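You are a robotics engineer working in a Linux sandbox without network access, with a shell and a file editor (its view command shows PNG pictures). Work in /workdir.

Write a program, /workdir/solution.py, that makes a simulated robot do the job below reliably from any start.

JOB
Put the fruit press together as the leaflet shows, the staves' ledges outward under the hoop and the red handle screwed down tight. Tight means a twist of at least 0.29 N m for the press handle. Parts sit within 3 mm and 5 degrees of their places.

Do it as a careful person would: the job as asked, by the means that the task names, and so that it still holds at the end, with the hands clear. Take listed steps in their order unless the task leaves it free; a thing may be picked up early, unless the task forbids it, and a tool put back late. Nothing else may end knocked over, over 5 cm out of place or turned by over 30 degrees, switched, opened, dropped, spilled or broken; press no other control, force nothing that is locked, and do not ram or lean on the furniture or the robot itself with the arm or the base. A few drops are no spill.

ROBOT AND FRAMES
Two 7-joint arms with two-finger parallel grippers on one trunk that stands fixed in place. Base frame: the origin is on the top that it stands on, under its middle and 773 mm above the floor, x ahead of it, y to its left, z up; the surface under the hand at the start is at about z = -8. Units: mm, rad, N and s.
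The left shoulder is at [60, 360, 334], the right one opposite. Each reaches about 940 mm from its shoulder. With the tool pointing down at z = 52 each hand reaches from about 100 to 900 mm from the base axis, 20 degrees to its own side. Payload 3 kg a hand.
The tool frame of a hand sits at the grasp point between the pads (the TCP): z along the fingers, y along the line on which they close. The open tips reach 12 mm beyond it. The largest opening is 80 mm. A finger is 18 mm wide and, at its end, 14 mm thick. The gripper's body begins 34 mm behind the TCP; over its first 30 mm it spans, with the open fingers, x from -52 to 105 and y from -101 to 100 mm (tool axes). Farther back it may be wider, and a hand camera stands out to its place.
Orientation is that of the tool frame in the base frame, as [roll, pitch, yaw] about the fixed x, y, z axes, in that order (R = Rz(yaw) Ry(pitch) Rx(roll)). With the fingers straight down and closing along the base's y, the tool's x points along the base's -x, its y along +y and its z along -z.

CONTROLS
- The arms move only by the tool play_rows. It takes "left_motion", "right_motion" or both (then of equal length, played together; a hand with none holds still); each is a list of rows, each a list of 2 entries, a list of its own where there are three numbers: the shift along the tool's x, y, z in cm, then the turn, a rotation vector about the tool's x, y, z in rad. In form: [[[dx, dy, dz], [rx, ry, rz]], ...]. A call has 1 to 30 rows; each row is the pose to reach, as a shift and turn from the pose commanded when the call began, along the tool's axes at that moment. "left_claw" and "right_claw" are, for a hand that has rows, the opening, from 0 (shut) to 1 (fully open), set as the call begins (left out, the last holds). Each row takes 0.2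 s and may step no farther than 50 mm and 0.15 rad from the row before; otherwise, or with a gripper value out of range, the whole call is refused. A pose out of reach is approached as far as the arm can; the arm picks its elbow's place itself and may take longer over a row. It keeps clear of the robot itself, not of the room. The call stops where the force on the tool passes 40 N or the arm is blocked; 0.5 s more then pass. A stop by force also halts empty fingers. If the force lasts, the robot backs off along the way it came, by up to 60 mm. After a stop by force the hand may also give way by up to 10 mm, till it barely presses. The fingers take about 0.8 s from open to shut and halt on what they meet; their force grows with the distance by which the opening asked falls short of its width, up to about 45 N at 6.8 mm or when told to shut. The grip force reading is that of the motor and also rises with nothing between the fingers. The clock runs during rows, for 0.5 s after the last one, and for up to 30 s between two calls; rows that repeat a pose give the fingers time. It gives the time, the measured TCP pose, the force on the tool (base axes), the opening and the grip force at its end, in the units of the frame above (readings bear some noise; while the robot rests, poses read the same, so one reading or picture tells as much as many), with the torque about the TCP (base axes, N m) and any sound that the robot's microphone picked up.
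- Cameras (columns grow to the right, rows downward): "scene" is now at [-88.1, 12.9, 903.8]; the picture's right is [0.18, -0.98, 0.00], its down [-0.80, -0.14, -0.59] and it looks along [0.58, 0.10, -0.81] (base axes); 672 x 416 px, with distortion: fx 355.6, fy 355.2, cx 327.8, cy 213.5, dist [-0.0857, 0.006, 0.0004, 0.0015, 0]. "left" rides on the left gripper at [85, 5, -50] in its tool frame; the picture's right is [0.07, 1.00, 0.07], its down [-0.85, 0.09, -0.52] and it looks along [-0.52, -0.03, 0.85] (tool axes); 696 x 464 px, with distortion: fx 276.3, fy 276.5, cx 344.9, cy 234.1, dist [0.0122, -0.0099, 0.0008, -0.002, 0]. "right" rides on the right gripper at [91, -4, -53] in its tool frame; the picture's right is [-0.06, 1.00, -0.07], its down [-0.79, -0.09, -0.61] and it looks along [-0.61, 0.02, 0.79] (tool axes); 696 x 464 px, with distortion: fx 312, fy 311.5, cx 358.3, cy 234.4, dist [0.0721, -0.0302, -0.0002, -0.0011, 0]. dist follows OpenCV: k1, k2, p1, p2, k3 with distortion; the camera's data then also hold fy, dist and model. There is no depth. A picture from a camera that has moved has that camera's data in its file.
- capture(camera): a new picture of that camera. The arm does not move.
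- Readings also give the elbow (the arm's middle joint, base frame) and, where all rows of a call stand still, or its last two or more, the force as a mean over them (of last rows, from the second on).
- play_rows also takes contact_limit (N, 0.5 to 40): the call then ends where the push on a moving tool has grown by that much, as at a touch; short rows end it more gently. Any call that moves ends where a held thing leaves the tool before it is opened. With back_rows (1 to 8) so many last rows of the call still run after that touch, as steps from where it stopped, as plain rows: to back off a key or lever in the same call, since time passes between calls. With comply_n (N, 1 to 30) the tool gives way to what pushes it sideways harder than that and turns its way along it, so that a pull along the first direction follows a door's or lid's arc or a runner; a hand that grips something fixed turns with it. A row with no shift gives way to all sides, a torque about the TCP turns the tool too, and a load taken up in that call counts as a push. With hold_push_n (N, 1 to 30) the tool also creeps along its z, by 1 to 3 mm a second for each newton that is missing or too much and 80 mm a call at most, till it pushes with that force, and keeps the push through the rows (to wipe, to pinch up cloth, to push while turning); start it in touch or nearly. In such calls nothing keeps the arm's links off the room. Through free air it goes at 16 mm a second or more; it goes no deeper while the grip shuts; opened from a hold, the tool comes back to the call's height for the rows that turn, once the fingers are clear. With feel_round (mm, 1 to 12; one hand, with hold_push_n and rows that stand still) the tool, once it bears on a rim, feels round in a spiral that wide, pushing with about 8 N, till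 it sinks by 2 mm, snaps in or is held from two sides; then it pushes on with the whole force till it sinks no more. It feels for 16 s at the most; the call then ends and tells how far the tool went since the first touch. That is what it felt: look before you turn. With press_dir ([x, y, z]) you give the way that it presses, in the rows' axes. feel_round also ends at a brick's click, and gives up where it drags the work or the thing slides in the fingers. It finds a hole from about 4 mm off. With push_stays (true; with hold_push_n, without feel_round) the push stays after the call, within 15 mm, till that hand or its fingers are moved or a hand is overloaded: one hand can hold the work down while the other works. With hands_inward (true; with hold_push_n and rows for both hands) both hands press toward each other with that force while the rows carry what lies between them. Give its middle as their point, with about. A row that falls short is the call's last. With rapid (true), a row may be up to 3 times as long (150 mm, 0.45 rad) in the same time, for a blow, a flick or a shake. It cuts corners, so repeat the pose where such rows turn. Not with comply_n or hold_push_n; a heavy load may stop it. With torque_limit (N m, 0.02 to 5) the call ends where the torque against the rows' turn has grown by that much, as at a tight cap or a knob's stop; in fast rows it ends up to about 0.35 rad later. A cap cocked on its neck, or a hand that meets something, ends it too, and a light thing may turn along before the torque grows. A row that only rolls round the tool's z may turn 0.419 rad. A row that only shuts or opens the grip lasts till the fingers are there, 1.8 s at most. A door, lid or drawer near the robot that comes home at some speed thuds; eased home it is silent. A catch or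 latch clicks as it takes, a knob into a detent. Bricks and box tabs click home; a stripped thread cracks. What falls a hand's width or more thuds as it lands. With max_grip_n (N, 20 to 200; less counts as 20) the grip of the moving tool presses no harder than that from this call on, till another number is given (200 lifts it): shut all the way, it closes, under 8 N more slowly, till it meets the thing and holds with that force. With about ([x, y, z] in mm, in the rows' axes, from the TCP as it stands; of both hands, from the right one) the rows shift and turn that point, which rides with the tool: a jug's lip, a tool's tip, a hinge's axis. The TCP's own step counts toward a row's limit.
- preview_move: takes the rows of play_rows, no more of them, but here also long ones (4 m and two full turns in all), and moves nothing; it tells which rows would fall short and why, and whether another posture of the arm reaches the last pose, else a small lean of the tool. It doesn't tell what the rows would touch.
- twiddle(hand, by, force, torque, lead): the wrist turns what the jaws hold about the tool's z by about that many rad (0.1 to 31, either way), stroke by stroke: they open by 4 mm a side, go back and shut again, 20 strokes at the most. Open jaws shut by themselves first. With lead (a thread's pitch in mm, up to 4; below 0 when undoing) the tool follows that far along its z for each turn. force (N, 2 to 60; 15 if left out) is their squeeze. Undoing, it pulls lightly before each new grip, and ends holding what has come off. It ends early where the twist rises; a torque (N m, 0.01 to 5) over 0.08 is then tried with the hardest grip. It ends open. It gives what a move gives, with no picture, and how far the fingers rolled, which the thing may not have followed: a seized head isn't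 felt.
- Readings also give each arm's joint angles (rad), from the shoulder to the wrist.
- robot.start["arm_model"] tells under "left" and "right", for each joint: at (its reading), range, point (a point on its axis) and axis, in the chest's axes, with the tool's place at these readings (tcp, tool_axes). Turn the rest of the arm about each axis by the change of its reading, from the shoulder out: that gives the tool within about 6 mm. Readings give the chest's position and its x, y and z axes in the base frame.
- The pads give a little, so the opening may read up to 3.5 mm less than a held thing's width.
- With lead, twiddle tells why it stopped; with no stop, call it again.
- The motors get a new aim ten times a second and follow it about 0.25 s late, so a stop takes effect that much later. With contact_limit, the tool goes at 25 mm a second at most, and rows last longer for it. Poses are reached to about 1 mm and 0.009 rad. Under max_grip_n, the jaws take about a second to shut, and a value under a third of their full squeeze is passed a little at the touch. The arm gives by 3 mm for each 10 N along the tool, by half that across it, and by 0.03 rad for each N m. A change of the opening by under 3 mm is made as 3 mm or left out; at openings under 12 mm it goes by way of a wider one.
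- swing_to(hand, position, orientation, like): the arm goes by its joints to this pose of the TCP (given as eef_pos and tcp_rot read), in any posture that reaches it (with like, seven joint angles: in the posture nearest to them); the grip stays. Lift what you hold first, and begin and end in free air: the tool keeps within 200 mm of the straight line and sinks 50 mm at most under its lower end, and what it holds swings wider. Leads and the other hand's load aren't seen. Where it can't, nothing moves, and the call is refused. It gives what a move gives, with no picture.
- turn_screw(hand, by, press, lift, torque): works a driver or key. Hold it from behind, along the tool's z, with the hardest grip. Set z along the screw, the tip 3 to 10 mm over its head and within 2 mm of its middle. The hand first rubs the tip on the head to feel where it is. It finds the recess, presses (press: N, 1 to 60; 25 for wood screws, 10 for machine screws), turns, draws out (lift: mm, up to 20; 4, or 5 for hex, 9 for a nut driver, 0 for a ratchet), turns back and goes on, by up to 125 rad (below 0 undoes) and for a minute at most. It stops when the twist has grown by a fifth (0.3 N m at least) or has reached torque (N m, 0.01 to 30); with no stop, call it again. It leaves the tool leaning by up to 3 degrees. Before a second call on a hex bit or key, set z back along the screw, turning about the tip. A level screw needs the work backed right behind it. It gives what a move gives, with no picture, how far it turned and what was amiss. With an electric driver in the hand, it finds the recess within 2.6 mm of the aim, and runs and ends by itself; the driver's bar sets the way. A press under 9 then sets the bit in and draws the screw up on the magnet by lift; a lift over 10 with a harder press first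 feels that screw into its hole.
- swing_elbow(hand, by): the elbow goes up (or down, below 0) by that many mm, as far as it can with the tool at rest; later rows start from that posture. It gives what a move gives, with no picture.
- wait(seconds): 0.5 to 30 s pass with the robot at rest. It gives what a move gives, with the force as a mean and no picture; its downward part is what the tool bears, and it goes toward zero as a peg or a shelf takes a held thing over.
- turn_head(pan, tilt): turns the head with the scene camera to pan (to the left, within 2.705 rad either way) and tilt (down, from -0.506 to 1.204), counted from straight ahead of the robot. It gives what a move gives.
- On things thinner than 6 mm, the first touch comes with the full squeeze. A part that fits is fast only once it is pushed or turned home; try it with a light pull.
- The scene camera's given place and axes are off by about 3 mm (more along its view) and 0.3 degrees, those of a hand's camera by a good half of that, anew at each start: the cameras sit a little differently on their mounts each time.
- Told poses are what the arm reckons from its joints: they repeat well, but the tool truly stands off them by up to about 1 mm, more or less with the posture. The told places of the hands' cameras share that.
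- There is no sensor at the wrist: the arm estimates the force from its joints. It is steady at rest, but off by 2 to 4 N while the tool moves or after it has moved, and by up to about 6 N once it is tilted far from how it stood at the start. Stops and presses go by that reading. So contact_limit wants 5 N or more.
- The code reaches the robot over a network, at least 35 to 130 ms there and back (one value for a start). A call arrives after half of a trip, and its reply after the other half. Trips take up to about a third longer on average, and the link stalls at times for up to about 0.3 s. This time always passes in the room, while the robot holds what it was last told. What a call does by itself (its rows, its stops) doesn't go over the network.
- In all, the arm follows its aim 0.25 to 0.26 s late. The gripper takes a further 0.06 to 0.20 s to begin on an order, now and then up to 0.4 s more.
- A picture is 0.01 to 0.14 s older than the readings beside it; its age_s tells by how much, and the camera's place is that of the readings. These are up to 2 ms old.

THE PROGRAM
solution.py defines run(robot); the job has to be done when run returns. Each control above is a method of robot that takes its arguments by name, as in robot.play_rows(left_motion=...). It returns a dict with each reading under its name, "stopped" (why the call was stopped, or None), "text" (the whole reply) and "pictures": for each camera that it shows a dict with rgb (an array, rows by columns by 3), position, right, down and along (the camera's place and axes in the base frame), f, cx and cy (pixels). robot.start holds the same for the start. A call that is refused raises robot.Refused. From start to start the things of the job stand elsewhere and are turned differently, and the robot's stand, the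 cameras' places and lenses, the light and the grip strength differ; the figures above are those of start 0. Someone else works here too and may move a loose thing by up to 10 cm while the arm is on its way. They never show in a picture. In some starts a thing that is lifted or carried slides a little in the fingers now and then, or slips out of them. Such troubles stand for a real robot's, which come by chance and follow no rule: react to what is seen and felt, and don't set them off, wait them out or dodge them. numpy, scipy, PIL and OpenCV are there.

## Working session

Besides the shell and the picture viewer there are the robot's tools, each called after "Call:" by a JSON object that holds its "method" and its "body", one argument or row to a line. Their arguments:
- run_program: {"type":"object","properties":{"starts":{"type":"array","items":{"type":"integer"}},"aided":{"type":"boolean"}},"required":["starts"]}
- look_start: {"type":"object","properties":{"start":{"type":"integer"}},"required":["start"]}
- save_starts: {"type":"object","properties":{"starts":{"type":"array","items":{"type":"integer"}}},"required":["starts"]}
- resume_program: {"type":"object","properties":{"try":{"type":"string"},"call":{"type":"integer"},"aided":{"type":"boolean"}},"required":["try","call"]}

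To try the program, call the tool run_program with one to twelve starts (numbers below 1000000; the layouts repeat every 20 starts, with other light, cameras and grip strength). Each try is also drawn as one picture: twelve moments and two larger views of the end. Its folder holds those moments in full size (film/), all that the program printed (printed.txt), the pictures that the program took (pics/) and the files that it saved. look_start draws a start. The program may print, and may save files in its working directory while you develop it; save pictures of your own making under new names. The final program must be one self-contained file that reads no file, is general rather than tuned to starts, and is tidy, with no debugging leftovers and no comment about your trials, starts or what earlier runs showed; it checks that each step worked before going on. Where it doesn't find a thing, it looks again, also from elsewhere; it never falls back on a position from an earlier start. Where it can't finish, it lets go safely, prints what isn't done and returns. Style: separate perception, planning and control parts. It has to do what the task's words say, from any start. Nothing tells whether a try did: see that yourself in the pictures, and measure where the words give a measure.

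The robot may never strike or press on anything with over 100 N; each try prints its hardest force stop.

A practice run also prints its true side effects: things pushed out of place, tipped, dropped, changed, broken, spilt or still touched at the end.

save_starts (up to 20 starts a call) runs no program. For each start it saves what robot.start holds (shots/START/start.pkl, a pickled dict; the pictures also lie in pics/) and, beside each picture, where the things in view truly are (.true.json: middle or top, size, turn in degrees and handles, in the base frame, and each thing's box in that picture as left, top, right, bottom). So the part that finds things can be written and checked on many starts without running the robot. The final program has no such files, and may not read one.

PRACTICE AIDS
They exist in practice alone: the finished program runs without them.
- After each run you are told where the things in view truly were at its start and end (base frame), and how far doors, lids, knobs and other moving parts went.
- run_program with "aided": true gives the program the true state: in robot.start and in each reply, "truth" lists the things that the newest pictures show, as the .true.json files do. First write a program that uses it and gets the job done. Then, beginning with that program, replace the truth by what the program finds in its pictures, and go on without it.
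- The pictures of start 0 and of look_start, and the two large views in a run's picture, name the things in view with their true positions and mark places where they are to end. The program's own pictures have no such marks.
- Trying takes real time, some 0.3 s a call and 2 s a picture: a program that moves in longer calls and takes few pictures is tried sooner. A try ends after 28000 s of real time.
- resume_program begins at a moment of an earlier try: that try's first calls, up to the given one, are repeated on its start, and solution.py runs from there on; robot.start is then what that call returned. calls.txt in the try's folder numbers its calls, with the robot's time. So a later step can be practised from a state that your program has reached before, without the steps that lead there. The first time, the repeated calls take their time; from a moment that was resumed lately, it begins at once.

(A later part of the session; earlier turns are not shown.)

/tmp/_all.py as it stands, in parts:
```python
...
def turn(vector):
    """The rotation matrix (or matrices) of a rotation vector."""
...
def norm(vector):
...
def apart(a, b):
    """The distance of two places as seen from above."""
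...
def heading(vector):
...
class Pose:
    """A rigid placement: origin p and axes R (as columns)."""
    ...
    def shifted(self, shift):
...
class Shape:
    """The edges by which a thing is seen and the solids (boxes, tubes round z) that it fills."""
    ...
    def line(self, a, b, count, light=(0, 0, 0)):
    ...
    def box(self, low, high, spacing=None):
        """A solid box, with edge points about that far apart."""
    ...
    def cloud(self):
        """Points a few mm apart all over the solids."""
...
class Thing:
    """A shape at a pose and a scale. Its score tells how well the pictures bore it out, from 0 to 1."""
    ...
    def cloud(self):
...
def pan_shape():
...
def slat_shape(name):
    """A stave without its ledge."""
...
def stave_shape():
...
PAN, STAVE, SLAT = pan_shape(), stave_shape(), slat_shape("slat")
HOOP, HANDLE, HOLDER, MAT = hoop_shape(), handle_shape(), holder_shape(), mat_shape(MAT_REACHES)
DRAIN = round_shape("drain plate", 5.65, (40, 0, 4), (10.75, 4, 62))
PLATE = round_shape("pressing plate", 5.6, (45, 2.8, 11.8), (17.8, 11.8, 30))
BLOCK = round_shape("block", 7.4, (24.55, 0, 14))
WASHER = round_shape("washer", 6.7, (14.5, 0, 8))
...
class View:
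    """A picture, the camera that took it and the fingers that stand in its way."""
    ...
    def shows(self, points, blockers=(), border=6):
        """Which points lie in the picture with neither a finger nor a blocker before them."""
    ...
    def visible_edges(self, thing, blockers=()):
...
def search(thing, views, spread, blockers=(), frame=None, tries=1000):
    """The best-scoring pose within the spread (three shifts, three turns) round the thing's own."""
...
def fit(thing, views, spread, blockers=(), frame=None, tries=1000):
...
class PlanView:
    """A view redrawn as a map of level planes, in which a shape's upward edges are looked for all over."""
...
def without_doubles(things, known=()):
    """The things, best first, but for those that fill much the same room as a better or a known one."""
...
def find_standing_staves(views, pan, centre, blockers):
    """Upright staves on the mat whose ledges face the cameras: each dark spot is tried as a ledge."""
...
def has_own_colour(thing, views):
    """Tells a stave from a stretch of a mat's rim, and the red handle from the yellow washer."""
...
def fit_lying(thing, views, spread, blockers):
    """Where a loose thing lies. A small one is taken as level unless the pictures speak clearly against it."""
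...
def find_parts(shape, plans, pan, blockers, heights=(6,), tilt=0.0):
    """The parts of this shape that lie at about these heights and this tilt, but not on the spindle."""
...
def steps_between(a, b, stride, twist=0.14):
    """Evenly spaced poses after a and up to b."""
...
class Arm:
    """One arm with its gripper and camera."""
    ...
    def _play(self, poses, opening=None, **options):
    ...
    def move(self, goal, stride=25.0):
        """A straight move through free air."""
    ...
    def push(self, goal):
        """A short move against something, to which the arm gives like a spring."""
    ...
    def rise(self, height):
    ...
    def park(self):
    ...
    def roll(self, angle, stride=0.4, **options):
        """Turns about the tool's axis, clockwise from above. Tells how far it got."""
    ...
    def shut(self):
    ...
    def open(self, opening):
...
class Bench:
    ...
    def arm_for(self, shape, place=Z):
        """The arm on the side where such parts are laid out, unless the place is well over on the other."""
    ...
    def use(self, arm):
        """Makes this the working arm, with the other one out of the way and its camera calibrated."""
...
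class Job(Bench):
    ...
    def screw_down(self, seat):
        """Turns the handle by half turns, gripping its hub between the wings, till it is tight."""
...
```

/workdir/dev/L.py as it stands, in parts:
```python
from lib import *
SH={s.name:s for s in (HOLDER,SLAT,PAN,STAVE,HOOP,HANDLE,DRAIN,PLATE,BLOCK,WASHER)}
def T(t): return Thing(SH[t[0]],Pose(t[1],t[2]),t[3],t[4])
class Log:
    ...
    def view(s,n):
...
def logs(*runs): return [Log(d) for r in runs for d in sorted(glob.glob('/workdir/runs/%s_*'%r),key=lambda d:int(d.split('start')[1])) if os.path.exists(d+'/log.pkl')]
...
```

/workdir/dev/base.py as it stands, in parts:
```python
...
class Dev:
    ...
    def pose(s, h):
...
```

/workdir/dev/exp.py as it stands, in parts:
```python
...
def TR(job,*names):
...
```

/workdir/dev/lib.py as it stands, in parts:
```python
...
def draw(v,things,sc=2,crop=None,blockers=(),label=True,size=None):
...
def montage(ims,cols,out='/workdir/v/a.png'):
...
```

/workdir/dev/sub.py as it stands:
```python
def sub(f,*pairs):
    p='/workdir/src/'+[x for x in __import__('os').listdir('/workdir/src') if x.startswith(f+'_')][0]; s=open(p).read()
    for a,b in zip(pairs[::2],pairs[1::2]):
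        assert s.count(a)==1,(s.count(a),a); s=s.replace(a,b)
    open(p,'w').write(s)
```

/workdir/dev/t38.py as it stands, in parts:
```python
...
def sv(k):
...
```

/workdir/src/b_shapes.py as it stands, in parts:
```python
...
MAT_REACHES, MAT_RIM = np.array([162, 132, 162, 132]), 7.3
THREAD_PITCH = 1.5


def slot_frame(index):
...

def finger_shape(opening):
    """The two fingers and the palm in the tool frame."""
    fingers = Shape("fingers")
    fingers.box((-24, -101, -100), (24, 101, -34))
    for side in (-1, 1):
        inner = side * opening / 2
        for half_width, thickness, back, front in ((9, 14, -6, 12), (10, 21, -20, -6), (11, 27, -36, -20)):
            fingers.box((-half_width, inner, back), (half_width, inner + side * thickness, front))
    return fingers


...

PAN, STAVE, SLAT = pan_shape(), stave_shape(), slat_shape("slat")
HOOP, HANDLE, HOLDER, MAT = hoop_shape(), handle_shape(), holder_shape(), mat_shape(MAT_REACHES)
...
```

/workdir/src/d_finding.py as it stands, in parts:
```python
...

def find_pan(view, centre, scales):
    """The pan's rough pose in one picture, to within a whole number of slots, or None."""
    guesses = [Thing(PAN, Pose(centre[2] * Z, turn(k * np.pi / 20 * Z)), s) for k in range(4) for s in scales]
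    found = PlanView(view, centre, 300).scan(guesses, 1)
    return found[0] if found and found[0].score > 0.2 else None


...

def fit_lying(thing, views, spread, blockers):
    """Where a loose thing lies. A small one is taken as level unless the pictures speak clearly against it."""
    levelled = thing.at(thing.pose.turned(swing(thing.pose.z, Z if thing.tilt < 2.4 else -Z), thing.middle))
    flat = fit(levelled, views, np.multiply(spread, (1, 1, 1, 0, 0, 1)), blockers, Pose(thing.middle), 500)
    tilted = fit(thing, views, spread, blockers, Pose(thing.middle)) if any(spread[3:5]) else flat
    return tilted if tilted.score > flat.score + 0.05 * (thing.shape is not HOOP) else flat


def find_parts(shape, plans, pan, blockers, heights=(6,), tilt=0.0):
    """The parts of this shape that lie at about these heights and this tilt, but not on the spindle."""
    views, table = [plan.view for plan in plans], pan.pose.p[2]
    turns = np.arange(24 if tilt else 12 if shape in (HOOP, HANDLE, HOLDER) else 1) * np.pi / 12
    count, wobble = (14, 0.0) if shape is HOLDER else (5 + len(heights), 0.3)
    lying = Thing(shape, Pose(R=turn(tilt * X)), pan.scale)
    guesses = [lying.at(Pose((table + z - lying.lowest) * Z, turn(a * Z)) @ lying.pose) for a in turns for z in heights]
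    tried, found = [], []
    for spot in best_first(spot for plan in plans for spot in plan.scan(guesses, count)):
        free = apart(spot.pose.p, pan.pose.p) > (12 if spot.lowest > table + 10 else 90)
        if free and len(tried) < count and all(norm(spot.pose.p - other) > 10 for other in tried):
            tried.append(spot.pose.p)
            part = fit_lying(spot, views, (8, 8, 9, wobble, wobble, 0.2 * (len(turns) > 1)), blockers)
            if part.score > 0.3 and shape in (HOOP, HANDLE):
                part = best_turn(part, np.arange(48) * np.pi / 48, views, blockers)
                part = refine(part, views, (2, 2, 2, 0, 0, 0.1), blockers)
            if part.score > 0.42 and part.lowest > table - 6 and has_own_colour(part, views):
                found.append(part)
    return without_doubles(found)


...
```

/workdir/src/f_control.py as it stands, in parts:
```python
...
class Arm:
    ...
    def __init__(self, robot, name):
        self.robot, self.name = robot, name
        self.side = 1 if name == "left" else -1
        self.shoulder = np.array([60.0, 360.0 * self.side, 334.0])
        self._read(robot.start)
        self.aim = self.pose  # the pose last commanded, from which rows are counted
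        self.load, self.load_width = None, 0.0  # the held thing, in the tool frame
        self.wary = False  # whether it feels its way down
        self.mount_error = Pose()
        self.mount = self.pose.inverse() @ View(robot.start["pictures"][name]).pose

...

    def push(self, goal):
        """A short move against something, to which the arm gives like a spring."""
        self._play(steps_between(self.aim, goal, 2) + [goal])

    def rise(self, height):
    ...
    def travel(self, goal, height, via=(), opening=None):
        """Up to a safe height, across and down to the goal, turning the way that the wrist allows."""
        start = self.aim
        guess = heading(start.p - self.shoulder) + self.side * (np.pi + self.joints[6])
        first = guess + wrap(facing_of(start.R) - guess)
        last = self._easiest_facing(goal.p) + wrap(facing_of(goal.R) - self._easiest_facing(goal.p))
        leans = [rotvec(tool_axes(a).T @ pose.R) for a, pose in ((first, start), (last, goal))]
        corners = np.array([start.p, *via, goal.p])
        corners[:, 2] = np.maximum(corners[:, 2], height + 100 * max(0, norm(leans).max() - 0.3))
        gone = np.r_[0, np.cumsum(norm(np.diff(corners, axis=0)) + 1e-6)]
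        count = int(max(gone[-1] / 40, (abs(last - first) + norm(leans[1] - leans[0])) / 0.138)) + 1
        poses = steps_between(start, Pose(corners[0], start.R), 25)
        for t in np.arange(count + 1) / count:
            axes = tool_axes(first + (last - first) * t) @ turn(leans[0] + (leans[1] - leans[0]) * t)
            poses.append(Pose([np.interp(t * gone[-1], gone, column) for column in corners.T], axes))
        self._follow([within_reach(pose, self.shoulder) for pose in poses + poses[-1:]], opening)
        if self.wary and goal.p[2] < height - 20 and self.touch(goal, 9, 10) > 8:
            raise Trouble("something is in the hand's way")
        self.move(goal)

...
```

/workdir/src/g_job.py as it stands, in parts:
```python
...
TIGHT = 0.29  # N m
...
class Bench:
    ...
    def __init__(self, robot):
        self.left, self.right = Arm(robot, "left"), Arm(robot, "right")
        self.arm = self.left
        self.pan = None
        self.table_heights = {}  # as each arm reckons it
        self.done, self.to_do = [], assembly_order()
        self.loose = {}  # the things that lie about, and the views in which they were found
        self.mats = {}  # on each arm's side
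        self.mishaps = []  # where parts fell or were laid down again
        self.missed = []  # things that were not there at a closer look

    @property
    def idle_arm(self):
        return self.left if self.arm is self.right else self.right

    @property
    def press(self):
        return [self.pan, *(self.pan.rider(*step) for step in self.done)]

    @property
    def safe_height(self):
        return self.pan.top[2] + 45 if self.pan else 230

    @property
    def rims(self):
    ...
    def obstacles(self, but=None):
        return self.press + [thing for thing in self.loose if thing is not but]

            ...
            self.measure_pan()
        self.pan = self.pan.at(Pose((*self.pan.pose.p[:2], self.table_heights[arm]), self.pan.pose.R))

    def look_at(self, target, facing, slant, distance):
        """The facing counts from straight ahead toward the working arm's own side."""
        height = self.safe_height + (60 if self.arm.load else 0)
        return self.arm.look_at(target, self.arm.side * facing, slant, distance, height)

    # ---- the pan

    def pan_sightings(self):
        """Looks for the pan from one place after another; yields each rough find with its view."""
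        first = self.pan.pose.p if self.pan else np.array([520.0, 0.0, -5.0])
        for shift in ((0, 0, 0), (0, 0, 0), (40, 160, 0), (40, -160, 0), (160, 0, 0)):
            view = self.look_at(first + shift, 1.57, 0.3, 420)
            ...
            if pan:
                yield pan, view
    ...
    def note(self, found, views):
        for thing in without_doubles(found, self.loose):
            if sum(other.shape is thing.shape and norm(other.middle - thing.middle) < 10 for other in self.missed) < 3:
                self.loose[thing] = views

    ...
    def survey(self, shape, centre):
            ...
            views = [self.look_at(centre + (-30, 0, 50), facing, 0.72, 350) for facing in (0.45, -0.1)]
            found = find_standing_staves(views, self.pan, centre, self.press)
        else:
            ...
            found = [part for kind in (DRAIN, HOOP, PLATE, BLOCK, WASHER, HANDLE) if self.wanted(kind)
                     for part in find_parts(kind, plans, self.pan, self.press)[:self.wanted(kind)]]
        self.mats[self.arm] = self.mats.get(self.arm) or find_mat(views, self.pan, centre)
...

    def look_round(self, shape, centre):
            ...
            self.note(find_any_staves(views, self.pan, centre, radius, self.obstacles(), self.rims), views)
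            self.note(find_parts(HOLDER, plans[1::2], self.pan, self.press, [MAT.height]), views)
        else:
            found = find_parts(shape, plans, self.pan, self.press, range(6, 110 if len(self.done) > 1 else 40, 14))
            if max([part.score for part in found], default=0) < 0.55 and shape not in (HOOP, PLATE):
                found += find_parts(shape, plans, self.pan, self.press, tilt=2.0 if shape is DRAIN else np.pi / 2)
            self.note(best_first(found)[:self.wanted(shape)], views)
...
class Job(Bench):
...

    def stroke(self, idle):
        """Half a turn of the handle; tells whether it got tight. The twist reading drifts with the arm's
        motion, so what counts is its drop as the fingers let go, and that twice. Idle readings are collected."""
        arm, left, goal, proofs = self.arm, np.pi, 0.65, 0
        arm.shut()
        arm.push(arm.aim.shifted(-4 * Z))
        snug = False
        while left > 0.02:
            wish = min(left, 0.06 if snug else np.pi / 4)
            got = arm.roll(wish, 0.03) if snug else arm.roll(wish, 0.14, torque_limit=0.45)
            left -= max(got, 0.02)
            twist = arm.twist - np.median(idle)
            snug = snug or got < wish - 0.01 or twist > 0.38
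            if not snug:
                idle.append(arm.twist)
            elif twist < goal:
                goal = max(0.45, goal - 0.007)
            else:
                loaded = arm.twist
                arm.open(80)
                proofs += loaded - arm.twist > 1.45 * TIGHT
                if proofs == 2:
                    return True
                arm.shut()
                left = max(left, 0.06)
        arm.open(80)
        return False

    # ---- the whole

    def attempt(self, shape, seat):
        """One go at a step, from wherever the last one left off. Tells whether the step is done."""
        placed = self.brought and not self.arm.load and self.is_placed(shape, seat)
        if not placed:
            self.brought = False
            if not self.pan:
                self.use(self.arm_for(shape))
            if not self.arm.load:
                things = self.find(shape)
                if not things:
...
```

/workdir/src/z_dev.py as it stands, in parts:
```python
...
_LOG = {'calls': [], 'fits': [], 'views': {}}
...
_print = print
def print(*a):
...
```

```bash
cd /workdir/dev; cat exp.py; python3 - <<'E'
from sub import sub
sub('f', '''    def push(self, goal):
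        """A short move against something, to which the arm gives like a spring."""
        self._play(steps_between(self.aim, goal, 2) + [goal])
''', '''    def bear_down(self, depth, opening=None):
        """Aims so far below where the hand is, so that it presses on what it grips like a spring."""
        goal = self.aim.shifted((self.pose.p[2] - depth - self.aim.p[2]) * Z)
        self._play(steps_between(self.aim, goal, 2) + [goal], opening)
''')
import re
s=open('/workdir/src/g_job.py').read()
a=s.index('    def stroke(self, idle):'); b=s.index('    # ---- the whole')
s=s[:a]+'''    def stroke(self, idle):
        """Half a turn of the handle; tells whether it got tight. The twist readings of free turning are collected."""
        arm, tight = self.arm, False
        arm.shut()
        arm.bear_down(4)
        for left in np.pi * np.array([1, 0.75, 0.5, 0.25]):
            got = arm.roll(np.pi / 4, 0.14, torque_limit=0.45)
            if got < np.pi / 4 - 0.01 or arm.twist - np.median(idle) > 0.38:
                tight = self.tighten(left - got, np.median(idle))
                break
            idle.append(arm.twist)
        arm.open(80)
        return tight

    def tighten(self, angle, idle):
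        """Turns on in small steps by up to that angle, bearing down so that the pan does not turn along. The twist
        reading drifts with the arm's motion, so what counts is its drop as the fingers let go, and that twice."""
        arm, goal, proofs = self.arm, 0.62, 0
        arm.bear_down(7)
        while angle > 0.02:
            step = 0.06 if arm.twist - idle < 0.25 else 0.035
            arm.roll(step, step / 2)
            angle, goal = angle - step, max(0.45, goal - 0.1 * step)
            if arm.twist - idle > goal:
                loaded = arm.twist
                arm.bear_down(0, 80)
                proofs += loaded - arm.twist > 1.45 * TIGHT
                if proofs == 2:
                    return True
                arm.shut()
                arm.bear_down(7)
                angle = max(angle, 0.06)
        arm.bear_down(0, 80)
        return False

'''+s[b:]
open('/workdir/src/g_job.py','w').write(s)
sub('b', '''def finger_shape(opening):''', '''def leaflet_shape():
    """The leaflet, with x out of its face and z up along it, and the plate on which it leans back."""
    leaflet = Shape("leaflet", 298.0)
    leaflet.box((-25, -210, 0), (0, 210, 290))
    back = -190 * LEAFLET_LEAN[0]
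    for start, end in ((0 * Z, leaflet.height * Z), (0.4 * back, back)):
        leaflet.line(end - 210 * Y, end + 210 * Y, 30)
        for side in (-210 * Y, 210 * Y):
            leaflet.line(start + side, end + side, 15)
    return leaflet


def finger_shape(opening):''', "THREAD_PITCH = 1.5\n", "THREAD_PITCH = 1.5\nLEAFLET_LEAN = turn(-np.pi / 6 * Y)\n",
"PAN, STAVE, SLAT = pan_shape(), stave_shape(), slat_shape(\"slat\")", "PAN, STAVE, SLAT, LEAFLET = pan_shape(), stave_shape(), slat_shape(\"slat\"), leaflet_shape()")
sub('d', '''def find_pan(view, centre, scales):''', '''def find_leaflet(view):
    """The leaflet, which stands before the robot and faces away from it, or None."""
    ahead = Pose((330, 0, -5))
    leaflet = search(Thing(LEAFLET, ahead @ Pose(R=LEAFLET_LEAN)), [view], (170, 170, 0, 0, 0, 0.25), (), ahead, 30000)
    leaflet = fit(leaflet, [view], (10, 40, 8, 0, 0, 0.03), (), Pose(leaflet.pose.p), 3000)
    return leaflet if leaflet.score > 0.4 else None


def find_pan(view, centre, scales):''')
E
cat > t40.py <<'E'
from t38 import *
ims=[]
for k in range(10):
    v=sv(k); t=time.time(); f=find_leaflet(v)
    print(k, f and ('%.2f'%f.score, f.pose.p, '%.1f'%np.degrees(heading(f.pose.x)), len(v.visible_edges(f))), '%.1fs'%(time.time()-t))
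    if f and k<6: ims.append(draw(v,[f],2,150))
montage(ims,3)
E
python3 t40.py
```

```text
# exp.py run_start call < snippet   : solution.py that restores the job's state and runs exp(job)
from L import *
import base64
l=Log(sys.argv[1]); n=int(sys.argv[2]); snippet=sys.stdin.read() or 'def exp(job): finish(job)\n'
st={'mount':{}, 'err':{}, 'pan':{}}
for h in ('left','right'):
    o=l.L['start']; p=o['pictures'][h]; tool=Pose(o[h+'_eef_pos'],Rotation.from_euler('xyz',o[h+'_tcp_rot']).as_matrix())
    m=tool.inverse()@Pose(p['position'],turn(rotvec(np.stack([p['right'],p['down'],p['along']],1)))); st['mount'][h]=(m.p.tolist(),m.R.tolist())
for k,v in l.L['views'].items():
    if k<=n: st['err'][v[0]]=(v[4].tolist(),v[5].tolist())
for f in l.fits:
    if f[0]<=n and f[4][0]=='pan': st['pan']['last']=st['pan'][l.L['views'][f[2][0]][0]]=(f[4][1].tolist(),f[4][2].tolist(),float(f[4][3]))
    if f[0]<=n and f[1]=='fit_held':
        ih=Pose(*l.L['views'][f[2][0]][1:3]).inverse()@T(f[4]).pose; st['ih']=(ih.p.tolist(),ih.R.tolist())
st['done']=[int(x.split()[2]) for x in open(l.d+'/log.txt') if ' STEP ' in x and int(x[1:x.index(']')])<=n][-1]
src=''.join(open(f).read() for f in sorted(glob.glob('/workdir/src/[a-z]_*.py')))
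src+='''
_ST=%r
def TR(job,*names):
    v=job.arm.look(); t=_LOG['calls'][-1][2].get('truth') or []
    return [(x['name'].split()[-1],x['centre'],x['tilt'],x['foot_top_z']) for x in t if any(a in x['name'] for a in names)]
_run0=_run
def _run(robot):
    if not robot.start['clock']: return _run0(robot)
    pics={}
    for h in ('left','right'):
        o=robot.start; c=Pose(o[h+'_eef_pos'],Rotation.from_euler('xyz',o[h+'_tcp_rot']).as_matrix())@Pose(*_ST['mount'][h])
        pics[h]=dict(position=c.p,right=c.x,down=c.y,along=c.z,f=300,cx=0,cy=0,rgb=np.zeros((8,8,3),np.uint8))
    robot.start=dict(robot.start,pictures=pics)
    job=Job(robot)
    for arm in (job.left,job.right):
        if arm.name in _ST['err']: arm.mount_error=Pose(*_ST['err'][arm.name])
        if arm.name in _ST['pan']: p=_ST['pan'][arm.name]; job.table_heights[arm]=p[0][2]
        if robot.start[arm.name+'_finger_force']>10: arm.load_width=arm.width; arm.load=Thing(job.to_do[_ST['done']][0],Pose(*_ST['ih']),p[2]); job.arm=arm
    job.done,job.to_do=job.to_do[:_ST['done']],job.to_do[_ST['done']:]
    p=_ST['pan']['last']; job.pan=Thing(PAN,Pose(p[0],p[1]),p[2])
    exp(job)
'''%st+snippet
open('/workdir/solution.py','w').write(src)
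0 ('0.82', array([320.35,  42.46,   1.25]), '4.5', 120) 1.1s
1 ('0.81', array([405.23, -64.12,  -0.98]), '-2.1', 120) 0.7s
2 ('0.85', array([297.37, -12.28,   6.58]), '-7.4', 118) 0.9s
3 ('0.83', array([336.72,  90.42,   5.18]), '0.6', 120) 0.7s
4 ('0.84', array([ 373.25, -119.96,   -0.13]), '-5.6', 120) 0.7s
5 ('0.88', array([308.57,  38.59,  -0.4 ]), '5.0', 120) 0.9s
6 ('0.85', array([265.79,  44.97,   9.21]), '-7.1', 114) 0.6s
7 ('0.87', array([325.73,  42.4 ,   5.23]), '-0.7', 120) 0.6s
8 ('0.82', array([346.87, -71.4 ,   2.94]), '-4.3', 120) 0.8s
9 ('0.85', array([343.6 ,  73.12,   2.55]), '7.1', 120) 0.6s
```

View /workdir/v/a.png

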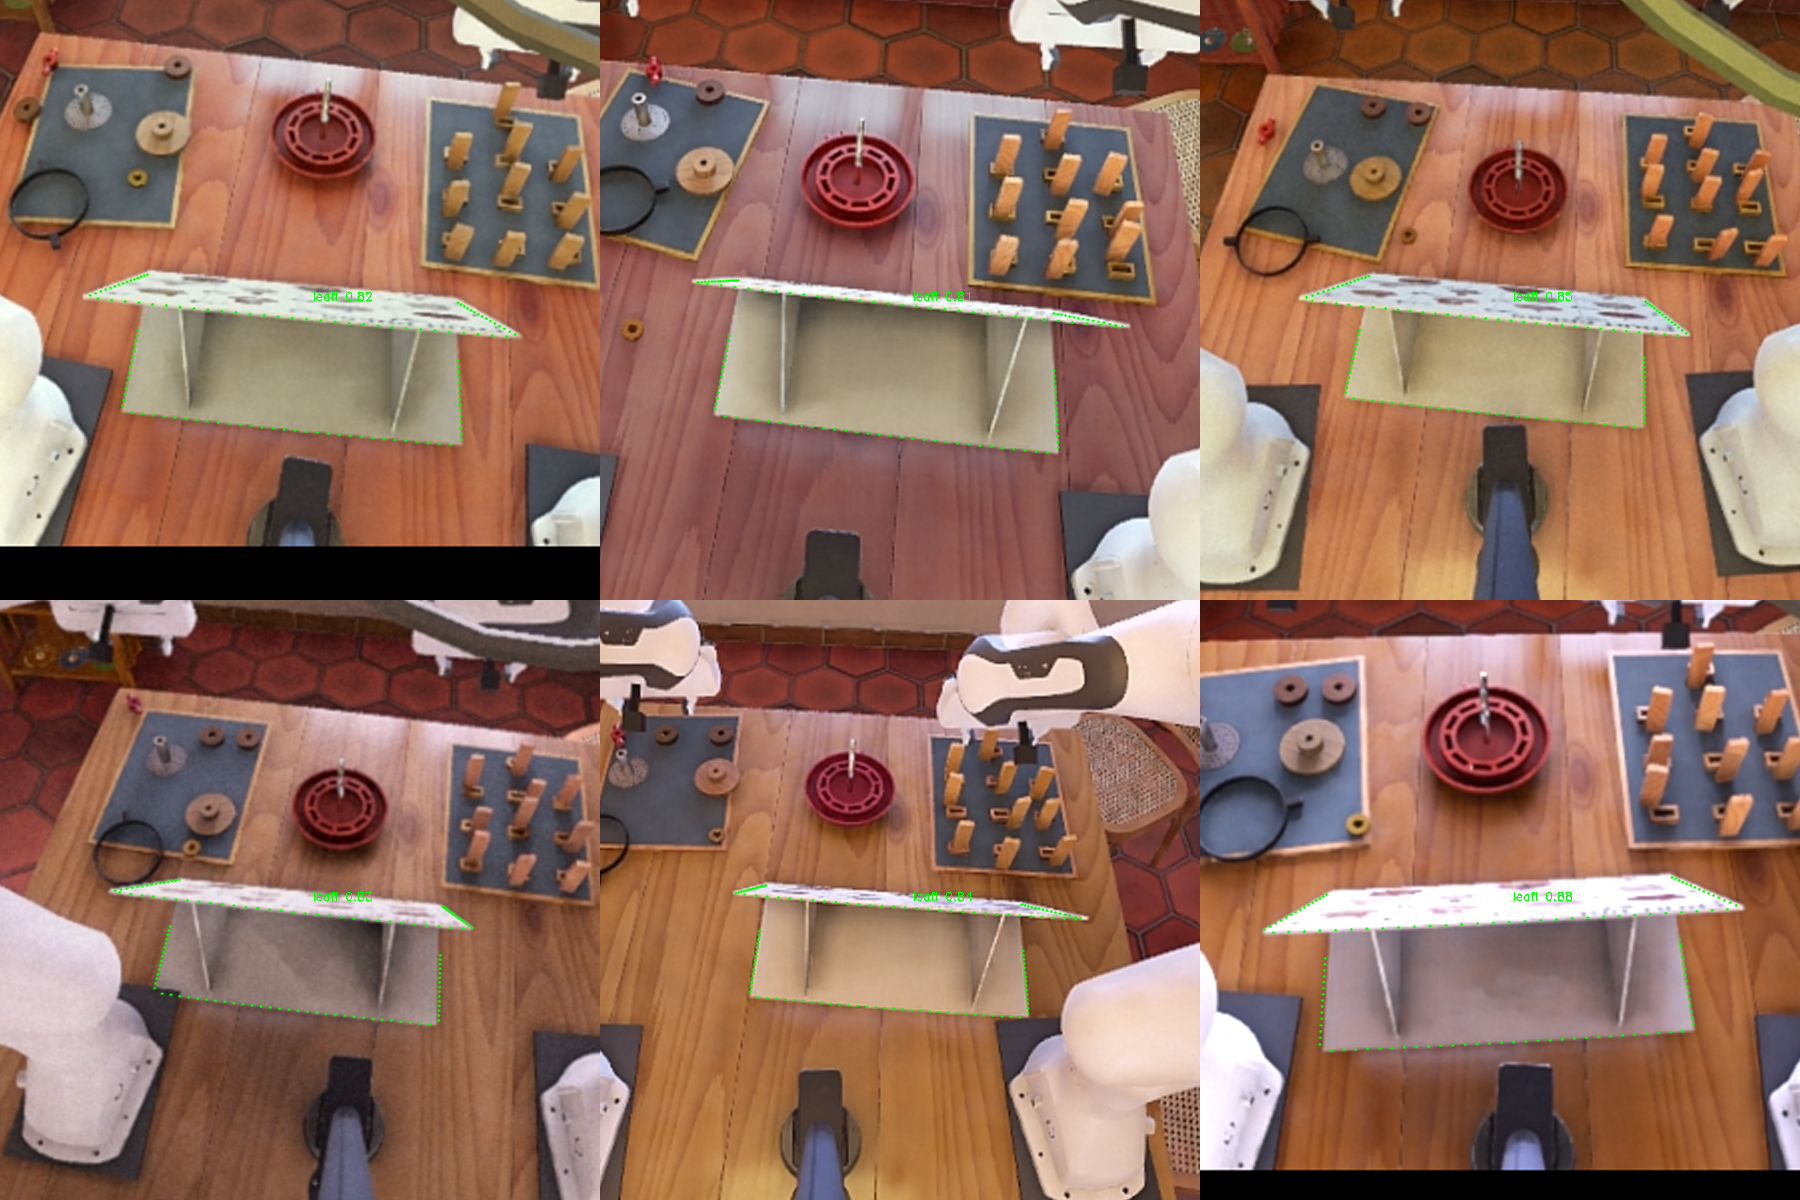

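```bash
cd /workdir/dev; python3 - <<'E'
from sub import sub
sub('b', '''    leaflet = Shape("leaflet", 298.0)
    leaflet.box((-25, -210, 0), (0, 210, 290))
    back = -190 * LEAFLET_LEAN[0]
    for start, end in ((0 * Z, leaflet.height * Z), (0.4 * back, back)):
        leaflet.line(end - 210 * Y, end + 210 * Y, 30)
        for side in (-210 * Y, 210 * Y):
''', '''    leaflet, half, back = Shape("leaflet", 301.0), 212 * Y, -192 * LEAFLET_LEAN[0]
    leaflet.box(-half - 25 * X, half + 293 * Z)
    for start, end in ((0 * Z, leaflet.height * Z), (0.4 * back, back)):
        leaflet.line(end - half, end + half, 30)
        for side in (-half, half):
''')
sub('d', '''def fit_lying(thing, views, spread, blockers):
    """Where a loose thing lies. A small one is taken as level unless the pictures speak clearly against it."""
''', '''def fit_lying(thing, views, spread, blockers, floor=-np.inf):
    """Where a loose thing lies. A small one is taken as level unless the pictures speak clearly against it."""
''', '''    return tilted if tilted.score > flat.score + 0.05 * (thing.shape is not HOOP) else flat
''', '''    return tilted if tilted.score > flat.score + 0.05 * (thing.shape is not HOOP) and tilted.lowest > floor else flat
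''', "0.2 * (len(turns) > 1)), blockers)", "0.2 * (len(turns) > 1)), blockers, table - 6)")
sub('f', '''        self.wary = False  # whether it feels its way down
''', '''        self.wary = False  # whether it feels its way down
        self.hurdle = np.zeros((0, 3))  # points that the hand has to pass above
''', '''        corners[:, 2] = np.maximum(corners[:, 2], height + 100 * max(0, norm(leans).max() - 0.3))
''', '''        track = np.linspace(corners[:-1], corners[1:], 20).reshape(-1, 3)
        highest = self.hurdle[apart(self.hurdle[:, None], track).min(1) < 130, 2].max(initial=height)
        corners[:, 2] = np.maximum(corners[:, 2], highest + 100 * max(0, norm(leans).max() - 0.3))
''')
sub('g', '''        self.left, self.right = Arm(robot, "left"), Arm(robot, "right")
        self.arm = self.left
        self.pan = None
''', '''        self.robot, self.left, self.right = robot, Arm(robot, "left"), Arm(robot, "right")
        self.arm = self.left
        self.pan = self.leaflet = None
''', '''    @property
    def safe_height(self):''', '''    @property
    def fixtures(self):
        return self.press + ([self.leaflet] if self.leaflet else [])

    @property
    def safe_height(self):''',
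"return self.press + [thing for thing in self.loose if thing is not but]", "return self.fixtures + [thing for thing in self.loose if thing is not but]",
'''    # ---- the pan
''', '''    # ---- the leaflet and the pan

    def spot_leaflet(self):
        """Finds the leaflet, so that the hands keep off it and its drawings are not taken for parts."""
        self.leaflet = find_leaflet(View(self.robot.start["pictures"]["scene"]))
        if not self.leaflet:
            self.left.park()
            self.right.park()
            self.robot.turn_head(pan=0.0, tilt=1.1)
            self.leaflet = find_leaflet(View(self.robot.capture(camera="scene")["pictures"]["scene"]))
        if self.leaflet:
            self.left.hurdle = self.right.hurdle = self.leaflet.cloud[::7]
''',
"for thing in without_doubles(found, self.loose):", "for thing in without_doubles(found, [*self.loose, *filter(None, [self.leaflet])]):",
"find_standing_staves(views, self.pan, centre, self.press)", "find_standing_staves(views, self.pan, centre, self.fixtures)",
"find_parts(kind, plans, self.pan, self.press)", "find_parts(kind, plans, self.pan, self.fixtures)",
"find_parts(HOLDER, plans[1::2], self.pan, self.press,", "find_parts(HOLDER, plans[1::2], self.pan, self.fixtures,",
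"find_parts(shape, plans, self.pan, self.press, range", "find_parts(shape, plans, self.pan, self.fixtures, range",
"find_parts(shape, plans, self.pan, self.press, tilt", "find_parts(shape, plans, self.pan, self.fixtures, tilt",
'''            if not self.pan:
                self.use(self.arm_for(shape))
''', '''            if not self.pan:
                self.spot_leaflet()
                self.use(self.arm_for(shape))
''')
E
sed -i 's/(HOLDER,SLAT,PAN/(LEAFLET,HOLDER,SLAT,PAN/' L.py
cat > t41.py <<'E'
from L import *
from t38 import sv
for l in logs(*sys.argv[1:]):
    k=int(l.name.split('_')[1])%20; lf=find_leaflet(sv(k))
    G={}
    for f in l.fits:
        if f[1]=='fit_lying' and len(f[2])==2: G.setdefault(tuple(f[2]),f)
    for ns,f in G.items():
        if f[4][0]=='holder': continue
        press=[T(b) for b in f[5] if b[0]!='leaflet']; pan=press[0]; centre=pan.pose.p+(0,300,0); views=[l.view(n) for n in ns]; plans=[PlanView(v,centre,380) for v in views]
        found=[p for kind in (DRAIN,HOOP,PLATE,BLOCK,WASHER,HANDLE) for p in find_parts(kind,plans,pan,press+[lf])]
        print(l.name,ns,'lf z %.0f'%(lf.pose.p[2]-pan.pose.p[2]),' '.join('%s %.2f(%.0f,%.0f,%.0f)'%(p.shape.name[:3],p.score,*p.pose.p[:2],p.lowest-pan.pose.p[2]) for p in without_doubles(found,[lf])))
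E
python3 t41.py 033
```

```text
033_62 (20, 23) lf z -0 pre 0.77(501,206,11) blo 0.76(657,225,9) dra 0.71(534,298,8) blo 0.70(638,141,8) han 0.67(613,416,-0) hoo 0.67(388,366,1) was 0.65(396,147,0)
033_67 (20, 23) lf z 4 blo 0.81(592,400,7) was 0.81(399,275,6) pre 0.80(539,266,10) blo 0.79(632,347,7) dra 0.77(686,426,-2) han 0.63(592,510,1) hoo 0.62(402,389,5) hoo 0.44(283,134,-3)
033_80 (20, 23) lf z 1 was 0.77(443,310,6) dra 0.67(552,426,7) pre 0.67(529,293,10) hoo 0.61(377,426,6) han 0.57(636,523,7) blo 0.57(667,307,6) blo 0.44(537,524,3)
033_81 (20, 23) lf z -4 pre 0.77(580,223,10) dra 0.74(672,336,7) blo 0.71(740,242,7) han 0.70(778,342,7) was 0.63(322,280,-2) hoo 0.62(521,348,8) blo 0.59(770,463,-2) dra 0.43(834,99,2)
033_81 (315, 318) lf z -4 han 0.71(778,342,7) was 0.63(322,280,-2) blo 0.61(770,463,-1)
033_81 (326, 329) lf z -4 han 0.71(777,342,7) was 0.62(321,280,-3) blo 0.59(770,463,-3)
033_82 (35, 38) lf z 0 pre 0.78(499,207,10) blo 0.72(656,225,8) dra 0.71(533,299,8) blo 0.70(636,141,8) han 0.67(612,416,-2) hoo 0.66(387,366,1) was 0.57(394,147,-1) dra 0.48(611,414,7)
033_83 (20, 23) lf z 7 pre 0.79(467,281,11) blo 0.79(642,316,8) was 0.74(398,299,7) blo 0.74(644,246,8) dra 0.71(581,393,8) han 0.64(715,498,-1) hoo 0.63(377,405,1) hoo 0.56(289,185,-5)
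033_84 (20, 23) lf z -1 blo 0.73(722,301,7) pre 0.73(612,188,10) blo 0.73(719,190,7) han 0.71(718,398,7) dra 0.70(631,362,7) was 0.66(485,176,6) hoo 0.62(469,391,0)
033_85 (20, 23) lf z 1 dra 0.79(496,453,7) pre 0.78(497,307,10) blo 0.78(593,357,8) blo 0.78(598,286,8) han 0.69(574,508,8) was 0.66(381,227,7) hoo 0.64(384,384,8)
033_86 (20, 23) lf z 2 blo 0.81(518,329,7) pre 0.79(488,233,10) blo 0.75(641,183,8) dra 0.74(641,320,7) was 0.70(337,234,7) han 0.64(593,452,-1) hoo 0.62(414,354,8)
033_87 (20, 23) lf z 6 blo 0.82(592,402,9) was 0.81(401,274,8) blo 0.80(633,349,8) pre 0.74(542,267,11) dra 0.73(685,428,-0) hoo 0.62(404,388,8) han 0.59(592,509,1)
033_88 (20, 23) lf z -1 was 0.80(449,178,7) pre 0.74(569,168,11) blo 0.73(686,246,8) blo 0.70(712,168,9) dra 0.66(579,367,8) hoo 0.63(397,316,1) han 0.61(712,366,8)
033_89 (20, 23) lf z 5 dra 0.80(536,478,9) pre 0.73(559,352,12) blo 0.71(653,435,9) blo 0.70(671,373,9) was 0.69(462,298,9) han 0.64(640,571,8) hoo 0.64(361,457,1)
```

```bash
cd /workdir/dev; python3 - <<'E'
from sub import sub
sub('d', '''            if part.score > 0.42 and part.lowest > table - 6 and has_own_colour(part, views):
''', '''            in_sight = max(view.shows(part.cloud, blockers).mean() for view in views) > 0.4
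            if part.score > 0.42 and in_sight and part.lowest > table - 6 and has_own_colour(part, views):
''')
E
python3 t41.py 033 | awk '{print $1, NF, $(NF-3), $(NF-2), $(NF-1), $NF}'
python3 exp.py 033_67 592 <<'E'
def exp(job):
    job.arm=job.left; arm=job.arm
    _print(TR(job,'pan'), [x['yaw'] for x in _LOG['calls'][-1][2]['truth'] if 'pan' in x['name']])
    seat=job.to_do[0][1]
    job.screw_down(seat)
    _print([(round(c[2]['left_torque'][2],2),round(c[2]['left_contact_force'][2])) for c in _LOG['calls'][-22:]])
    TR(job,'pan'); _print([x['yaw'] for x in _LOG['calls'][-1][2]['truth'] if 'pan' in x['name']])
    # how far is the thread from stripping?
    arm.move(arm.aim.shifted((141.5-arm.aim.p[2])*Z),6); arm.shut(); arm.bear_down(10); out=[]
    for k in range(22):
        arm.roll(.04,.02); o=_LOG['calls'][-1][2]; out.append((round(arm.twist,2),round(o['left_contact_force'][2]),o['left_width']))
        if 'crack' in o['text'] or o['stopped']: _print(o['text'][:300]); break
    _print(out); arm.bear_down(0,80); arm.rise(200)
    TR(job,'pan'); _print([x['yaw'] for x in _LOG['calls'][-1][2]['truth'] if 'pan' in x['name']])
E
```

```text
033_62 20 hoo 0.67(388,366,1) was 0.65(396,147,0)
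033_67 20 han 0.63(592,510,1) hoo 0.62(402,389,5)
033_80 20 blo 0.57(667,307,6) blo 0.44(537,524,3)
033_81 22 blo 0.59(770,463,-2) dra 0.43(834,99,2)
033_81 12 was 0.63(322,280,-2) blo 0.61(770,463,-1)
033_81 12 was 0.62(321,280,-3) blo 0.59(770,463,-3)
033_82 22 was 0.57(394,147,-1) dra 0.48(611,414,7)
033_83 20 han 0.64(715,498,-1) hoo 0.63(377,405,1)
033_84 20 was 0.66(485,176,6) hoo 0.62(469,391,0)
033_85 20 was 0.66(381,227,7) hoo 0.64(384,384,8)
033_86 20 han 0.64(593,452,-1) hoo 0.62(414,354,8)
033_87 20 hoo 0.62(404,388,8) han 0.59(592,509,1)
033_88 20 hoo 0.63(397,316,1) han 0.61(712,366,8)
033_89 20 han 0.64(640,571,8) hoo 0.64(361,457,1)
```

Call:
{"method": "resume_program", "body": {
  "try": "033_start67",
  "call": 592,
  "aided": true
}}

```text
start 67: the program ran to its end; ended at 1179 s after 26 calls; force stops 0; side effects: none; picture: runs/034_start67/film.png
truly, at the start (base frame, mm): fruit press pan middle [506.0, 39.0, 67.0], turned 98.0 degrees; press drain plate middle [691.0, 427.0, 26.0], turned -170.0 degrees; press stave middle [448.0, -340.0, 41.0], turned 90.0 degrees; press stave middle [414.0, -263.0, 41.0], turned 88.0 degrees; press stave middle [405.0, -186.0, 41.0], turned 74.0 degrees; press stave middle [487.0, -332.0, 41.0], turned 80.0 degrees; press stave middle [488.0, -261.0, 41.0], turned 95.0 degrees; press stave middle [487.0, -182.0, 41.0], turned 109.0 degrees; press stave middle [582.0, -340.0, 41.0], turned 91.0 degrees; press stave middle [595.0, -246.0, 41.0], turned 92.0 degrees; press stave middle [579.0, -182.0, 41.0], turned 91.0 degrees; press stave middle [672.0, -245.0, 41.0], turned 97.0 degrees; press hoop middle [404.0, 389.0, 6.0], turned 153.0 degrees; pressing plate middle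 [540.0, 266.0, 14.0], turned -115.0 degrees; round press block middle [592.0, 400.0, 6.0], turned 49.0 degrees; round press block middle [633.0, 347.0, 6.0], turned 122.0 degrees
truly, at the end (base frame, mm): fruit press pan middle [506.0, 39.0, 67.0], turned 98.0 degrees; press drain plate middle [501.0, 38.0, 33.0], turned -151.0 degrees; press stave middle [536.0, 2.0, 46.0], turned 44.0 degrees; press stave middle [494.0, 89.0, 46.0], turned -172.0 degrees; press stave middle [551.0, 29.0, 46.0], turned 80.0 degrees; press stave middle [477.0, -7.0, 46.0], turned -28.0 degrees; press stave middle [547.0, 60.0, 46.0], turned 116.0 degrees; press stave middle [525.0, 83.0, 46.0], turned 152.0 degrees; press stave middle [450.0, 47.0, 46.0], turned -100.0 degrees; press stave middle [465.0, 75.0, 46.0], turned -136.0 degrees; press stave middle [455.0, 16.0, 46.0], turned -64.0 degrees; press stave middle [508.0, -12.0, 46.0], turned 8.0 degrees; press hoop middle [501.0, 39.0, 66.0], turned -82.0 degrees; pressing plate middle [501.0, 38.0, 75.0], turned -111.0 degrees; round press block middle [500.0, 38.0, 109.0], turned 52.0 degrees; round press block middle [500.0, 38.0, 96.0], turned 157.0 degrees
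[('pan', [506.0, 39.0, 67.0], 0, [-8.0, 141.0])] [98.0]
twist [0.87, 0.82, 0.0]
Traceback (most recent call last):
  File "solution.py", line 1994, in run
    try: _run(_Proxy(robot))
         ~~~~^^^^^^^^^^^^^^^
  File "solution.py", line 2019, in _run
    exp(job)
    ~~~^^^^^
  File "solution.py", line 2025, in exp
    _print([(round(c[2]['left_torque'][2],2),round(c[2]['left_contact_force'][2])) for c in _LOG['calls'][-22:]])
                   ~~~~^^^^^^^^^^^^^^^
KeyError: 'left_torque'

last step None calls 26 real 99
```

```bash
cd /workdir/dev; python3 exp.py 033_67 592 <<'E'
def exp(job):
    job.arm=job.left; arm=job.arm
    seat=job.to_do[0][1]
    job.screw_down(seat)
    _print([(round(c[2]['left_torque'][2],2),round(c[2]['left_contact_force'][2]),c[2]['left_eef_pos'][2]) for c in _LOG['calls'][-16:] if 'left_torque' in c[2]])
    arm.move(arm.aim.shifted((141.5-arm.aim.p[2])*Z),6); arm.shut(); arm.bear_down(7); out=[]
    for k in range(16):
        arm.roll(.04,.02); o=_LOG['calls'][-1][2]; out.append((float(round(arm.twist,2)),round(o['left_contact_force'][2]),o['left_width']))
        if 'crack' in o['text'] or o['stopped']: _print(o['text'][:300]); break
    _print(out); arm.bear_down(0,80); arm.rise(200)
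    TR(job,'pan'); _print([x['yaw'] for x in _LOG['calls'][-1][2]['truth'] if 'pan' in x['name']])
E
```

```text
(no output)
```

Call:
{"method": "resume_program", "body": {
  "try": "033_start67",
  "call": 592,
  "aided": true
}}

```text
start 67: the program ran to its end; ended at 1203 s after 47 calls; force stops 0; side effects: none; picture: runs/035_start67/film.png
truly, at the start (base frame, mm): fruit press pan middle [506.0, 39.0, 67.0], turned 98.0 degrees; press drain plate middle [691.0, 427.0, 26.0], turned -170.0 degrees; press stave middle [448.0, -340.0, 41.0], turned 90.0 degrees; press stave middle [414.0, -263.0, 41.0], turned 88.0 degrees; press stave middle [405.0, -186.0, 41.0], turned 74.0 degrees; press stave middle [487.0, -332.0, 41.0], turned 80.0 degrees; press stave middle [488.0, -261.0, 41.0], turned 95.0 degrees; press stave middle [487.0, -182.0, 41.0], turned 109.0 degrees; press stave middle [582.0, -340.0, 41.0], turned 91.0 degrees; press stave middle [595.0, -246.0, 41.0], turned 92.0 degrees; press stave middle [579.0, -182.0, 41.0], turned 91.0 degrees; press stave middle [672.0, -245.0, 41.0], turned 97.0 degrees; press hoop middle [404.0, 389.0, 6.0], turned 153.0 degrees; pressing plate middle [540.0, 266.0, 14.0], turned -115.0 degrees; round press block middle [592.0, 400.0, 6.0], turned 49.0 degrees; round press block middle [633.0, 347.0, 6.0], turned 122.0 degrees
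truly, at the end (base frame, mm): fruit press pan middle [506.0, 36.0, 67.0], turned 75.0 degrees; press drain plate middle [500.0, 38.0, 33.0], turned -174.0 degrees; press stave middle [519.0, -9.0, 46.0], turned 21.0 degrees; press stave middle [514.0, 87.0, 46.0], turned 165.0 degrees; press stave middle [543.0, 10.0, 46.0], turned 57.0 degrees; press stave middle [461.0, 6.0, 46.0], turned -51.0 degrees; press stave middle [551.0, 40.0, 46.0], turned 93.0 degrees; press stave middle [540.0, 70.0, 46.0], turned 129.0 degrees; press stave middle [457.0, 66.0, 46.0], turned -123.0 degrees; press stave middle [482.0, 86.0, 46.0], turned -159.0 degrees; press stave middle [450.0, 35.0, 46.0], turned -87.0 degrees; press stave middle [488.0, -11.0, 46.0], turned -15.0 degrees; press hoop middle [501.0, 39.0, 66.0], turned -105.0 degrees; pressing plate middle [501.0, 38.0, 75.0], turned -135.0 degrees; round press block middle [500.0, 38.0, 109.0], turned 29.0 degrees; round press block middle [500.0, 38.0, 96.0], turned 133.0 degrees
twist [0.85, 0.86, 0.01]
[(0.1, 1, 141.7), (0.17, 3, 142.0), (0.18, 2, 141.9), (0.19, 12, 141.9), (0.24, 7, 140.7), (0.68, 7, 139.5), (0.39, 19, 139.5), (0.75, 18, 139.4), (0.85, 18, 139.4), (0.0, 2, 139.4), (0.46, 2, 139.5), (0.45, 18, 139.5), (0.95, 18, 139.3), (0.09, 2, 139.1), (0.08, 2, 139.1), (0.07, 3, 186.5)]
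[(1.06, 18, 25.5), (1.04, 18, 25.5), (1.18, 18, 25.5), (1.25, 18, 25.5), (1.02, 15, 25.5), (1.1, 13, 25.5), (1.06, 14, 25.9), (1.08, 14, 25.5), (1.12, 14, 25.5), (1.09, 14, 25.5), (1.19, 14, 25.5), (1.14, 15, 25.5), (0.88, 13, 25.5), (0.85, 13, 25.5), (0.91, 13, 25.5), (1.1, 12, 25.5)]
[75.0]
last step None calls 47 real 159
```

```bash
cd /workdir/dev; python3 - <<'E'
from sub import sub
sub('g', '''        arm, tight = self.arm, False
''', '''        arm = self.arm
''', '''                tight = self.tighten(left - got, np.median(idle))
                break
''', '''                return self.tighten(left - got, np.median(idle))
''', '''        arm.open(80)
        return tight
''', '''        arm.open(80)
        return False
''')
E
./lg 033_89 140 262 150 | grep "GRIP\|PRINT\|look_closely\|STEP"; grep "find_any" ../runs/033_start89/log.txt | awk '$1=="[154]"||$1=="[155]"||$1=="[156]"||$1=="[157]"' | tail -8 | sed 's/  */ /g' | cut -c1-140; python3 L.py 0.9 3 033_89:227,252
```

```text
[140] PRINT stave: it slipped out of the fingers
[158] fit look_closely stave 0.66 [ 517.95 -120.12 -1.67] moved [-0.13 -0.05 0. ] tilt 0.0 yaw 5.1
[158] GRIP right stave purpose 0 cost -0.1 w 25.6 open 41.6 depth 12.0 at [ 0. 0. 91.3] lean 0.16
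[172] STEP 6 stave
[176] fit look_closely stave 0.71 [ 474.28 -272.63 -1.67] moved [-0.07 -0.04 0. ] tilt 0.0 yaw -3.0
[176] GRIP right stave purpose 0 cost -0.2 w 25.6 open 41.6 depth 12.0 at [ 0. 0. 91.3] lean 0.16
[189] STEP 7 stave
[193] fit look_closely stave 0.61 [ 454.09 -107.77 -1.67] moved [-0.12 -0.1 0. ] tilt 0.0 yaw 18.8
[193] GRIP right stave purpose 0 cost 0.1 w 25.6 open 41.6 depth 12.0 at [ 0. 0. 91.3] lean 0.16
[206] STEP 8 stave
[210] fit look_closely stave 0.62 [ 448.95 -211.28 -1.31] moved [ 0.78 -1.06 0.36] tilt 9.0 yaw 5.6
[210] GRIP right stave purpose 0 cost -0.1 w 25.6 open 41.6 depth 12.0 at [ 0. -0. 91.3] lean 0.00
[223] STEP 9 stave
[227] PRINT stave: it is not where it was
[233] fit look_closely stave 0.71 [ 505.95 -297.79 11.4 ] moved [-0.01 1.6 -2.18] tilt 89.7 yaw 175.6
[233] GRIP right stave purpose 1 cost 11.2 w 8.8 open 24.8 depth 13.7 at [-0.05 11.2 32.75] lean 0.01
[246] GRIP left stave purpose 0 cost 0.8 w 25.6 open 41.6 depth 12.0 at [-0. 0. 91.3] lean 0.97
[255] PRINT stave: the fingers shut on nothing
[258] PRINT stave: it slipped out of the fingers
[154] fit find_any_staves stave 0.54 [ 435.09 -212.54 86.33] moved [0.11 0.75 0.33] tilt 170.9 yaw 5.5
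[154] fit find_any_staves stave 0.47 [ 472.63 -272.79 92.69] moved [-0.43 0.29 -1.84] tilt 178.6 yaw -176.8
[154] fit find_any_staves stave 0.43 [ 474.2 -272.82 4.15] moved [ 1.31 -0.4 -0.91] tilt 1.1 yaw 2.5
[154] fit find_any_staves stave 0.70 [ 505.53 -297.53 12.02] moved [ 0.32 0.45 -0.6 ] tilt 90.2 yaw 175.3
[154] fit find_any_staves stave 0.70 [ 505.55 -297.5 11.86] moved [ 0.41 0.37 -0.12] tilt 89.9 yaw 175.3
[154] fit find_any_staves stave 0.70 [ 505.55 -297.51 11.86] moved [-0. -0. -0.] tilt 89.9 yaw 175.3
[154] fit find_any_staves stave 0.83 [ 505.14 -204.03 3.52] moved [-0.05 -0.06 0.15] tilt 45.4 yaw 13.9
[154] fit find_any_staves stave 0.68 [ 448.94 -211.37 -0.88] moved [-0.17 -0.03 0.12] tilt 9.0 yaw 5.5
```

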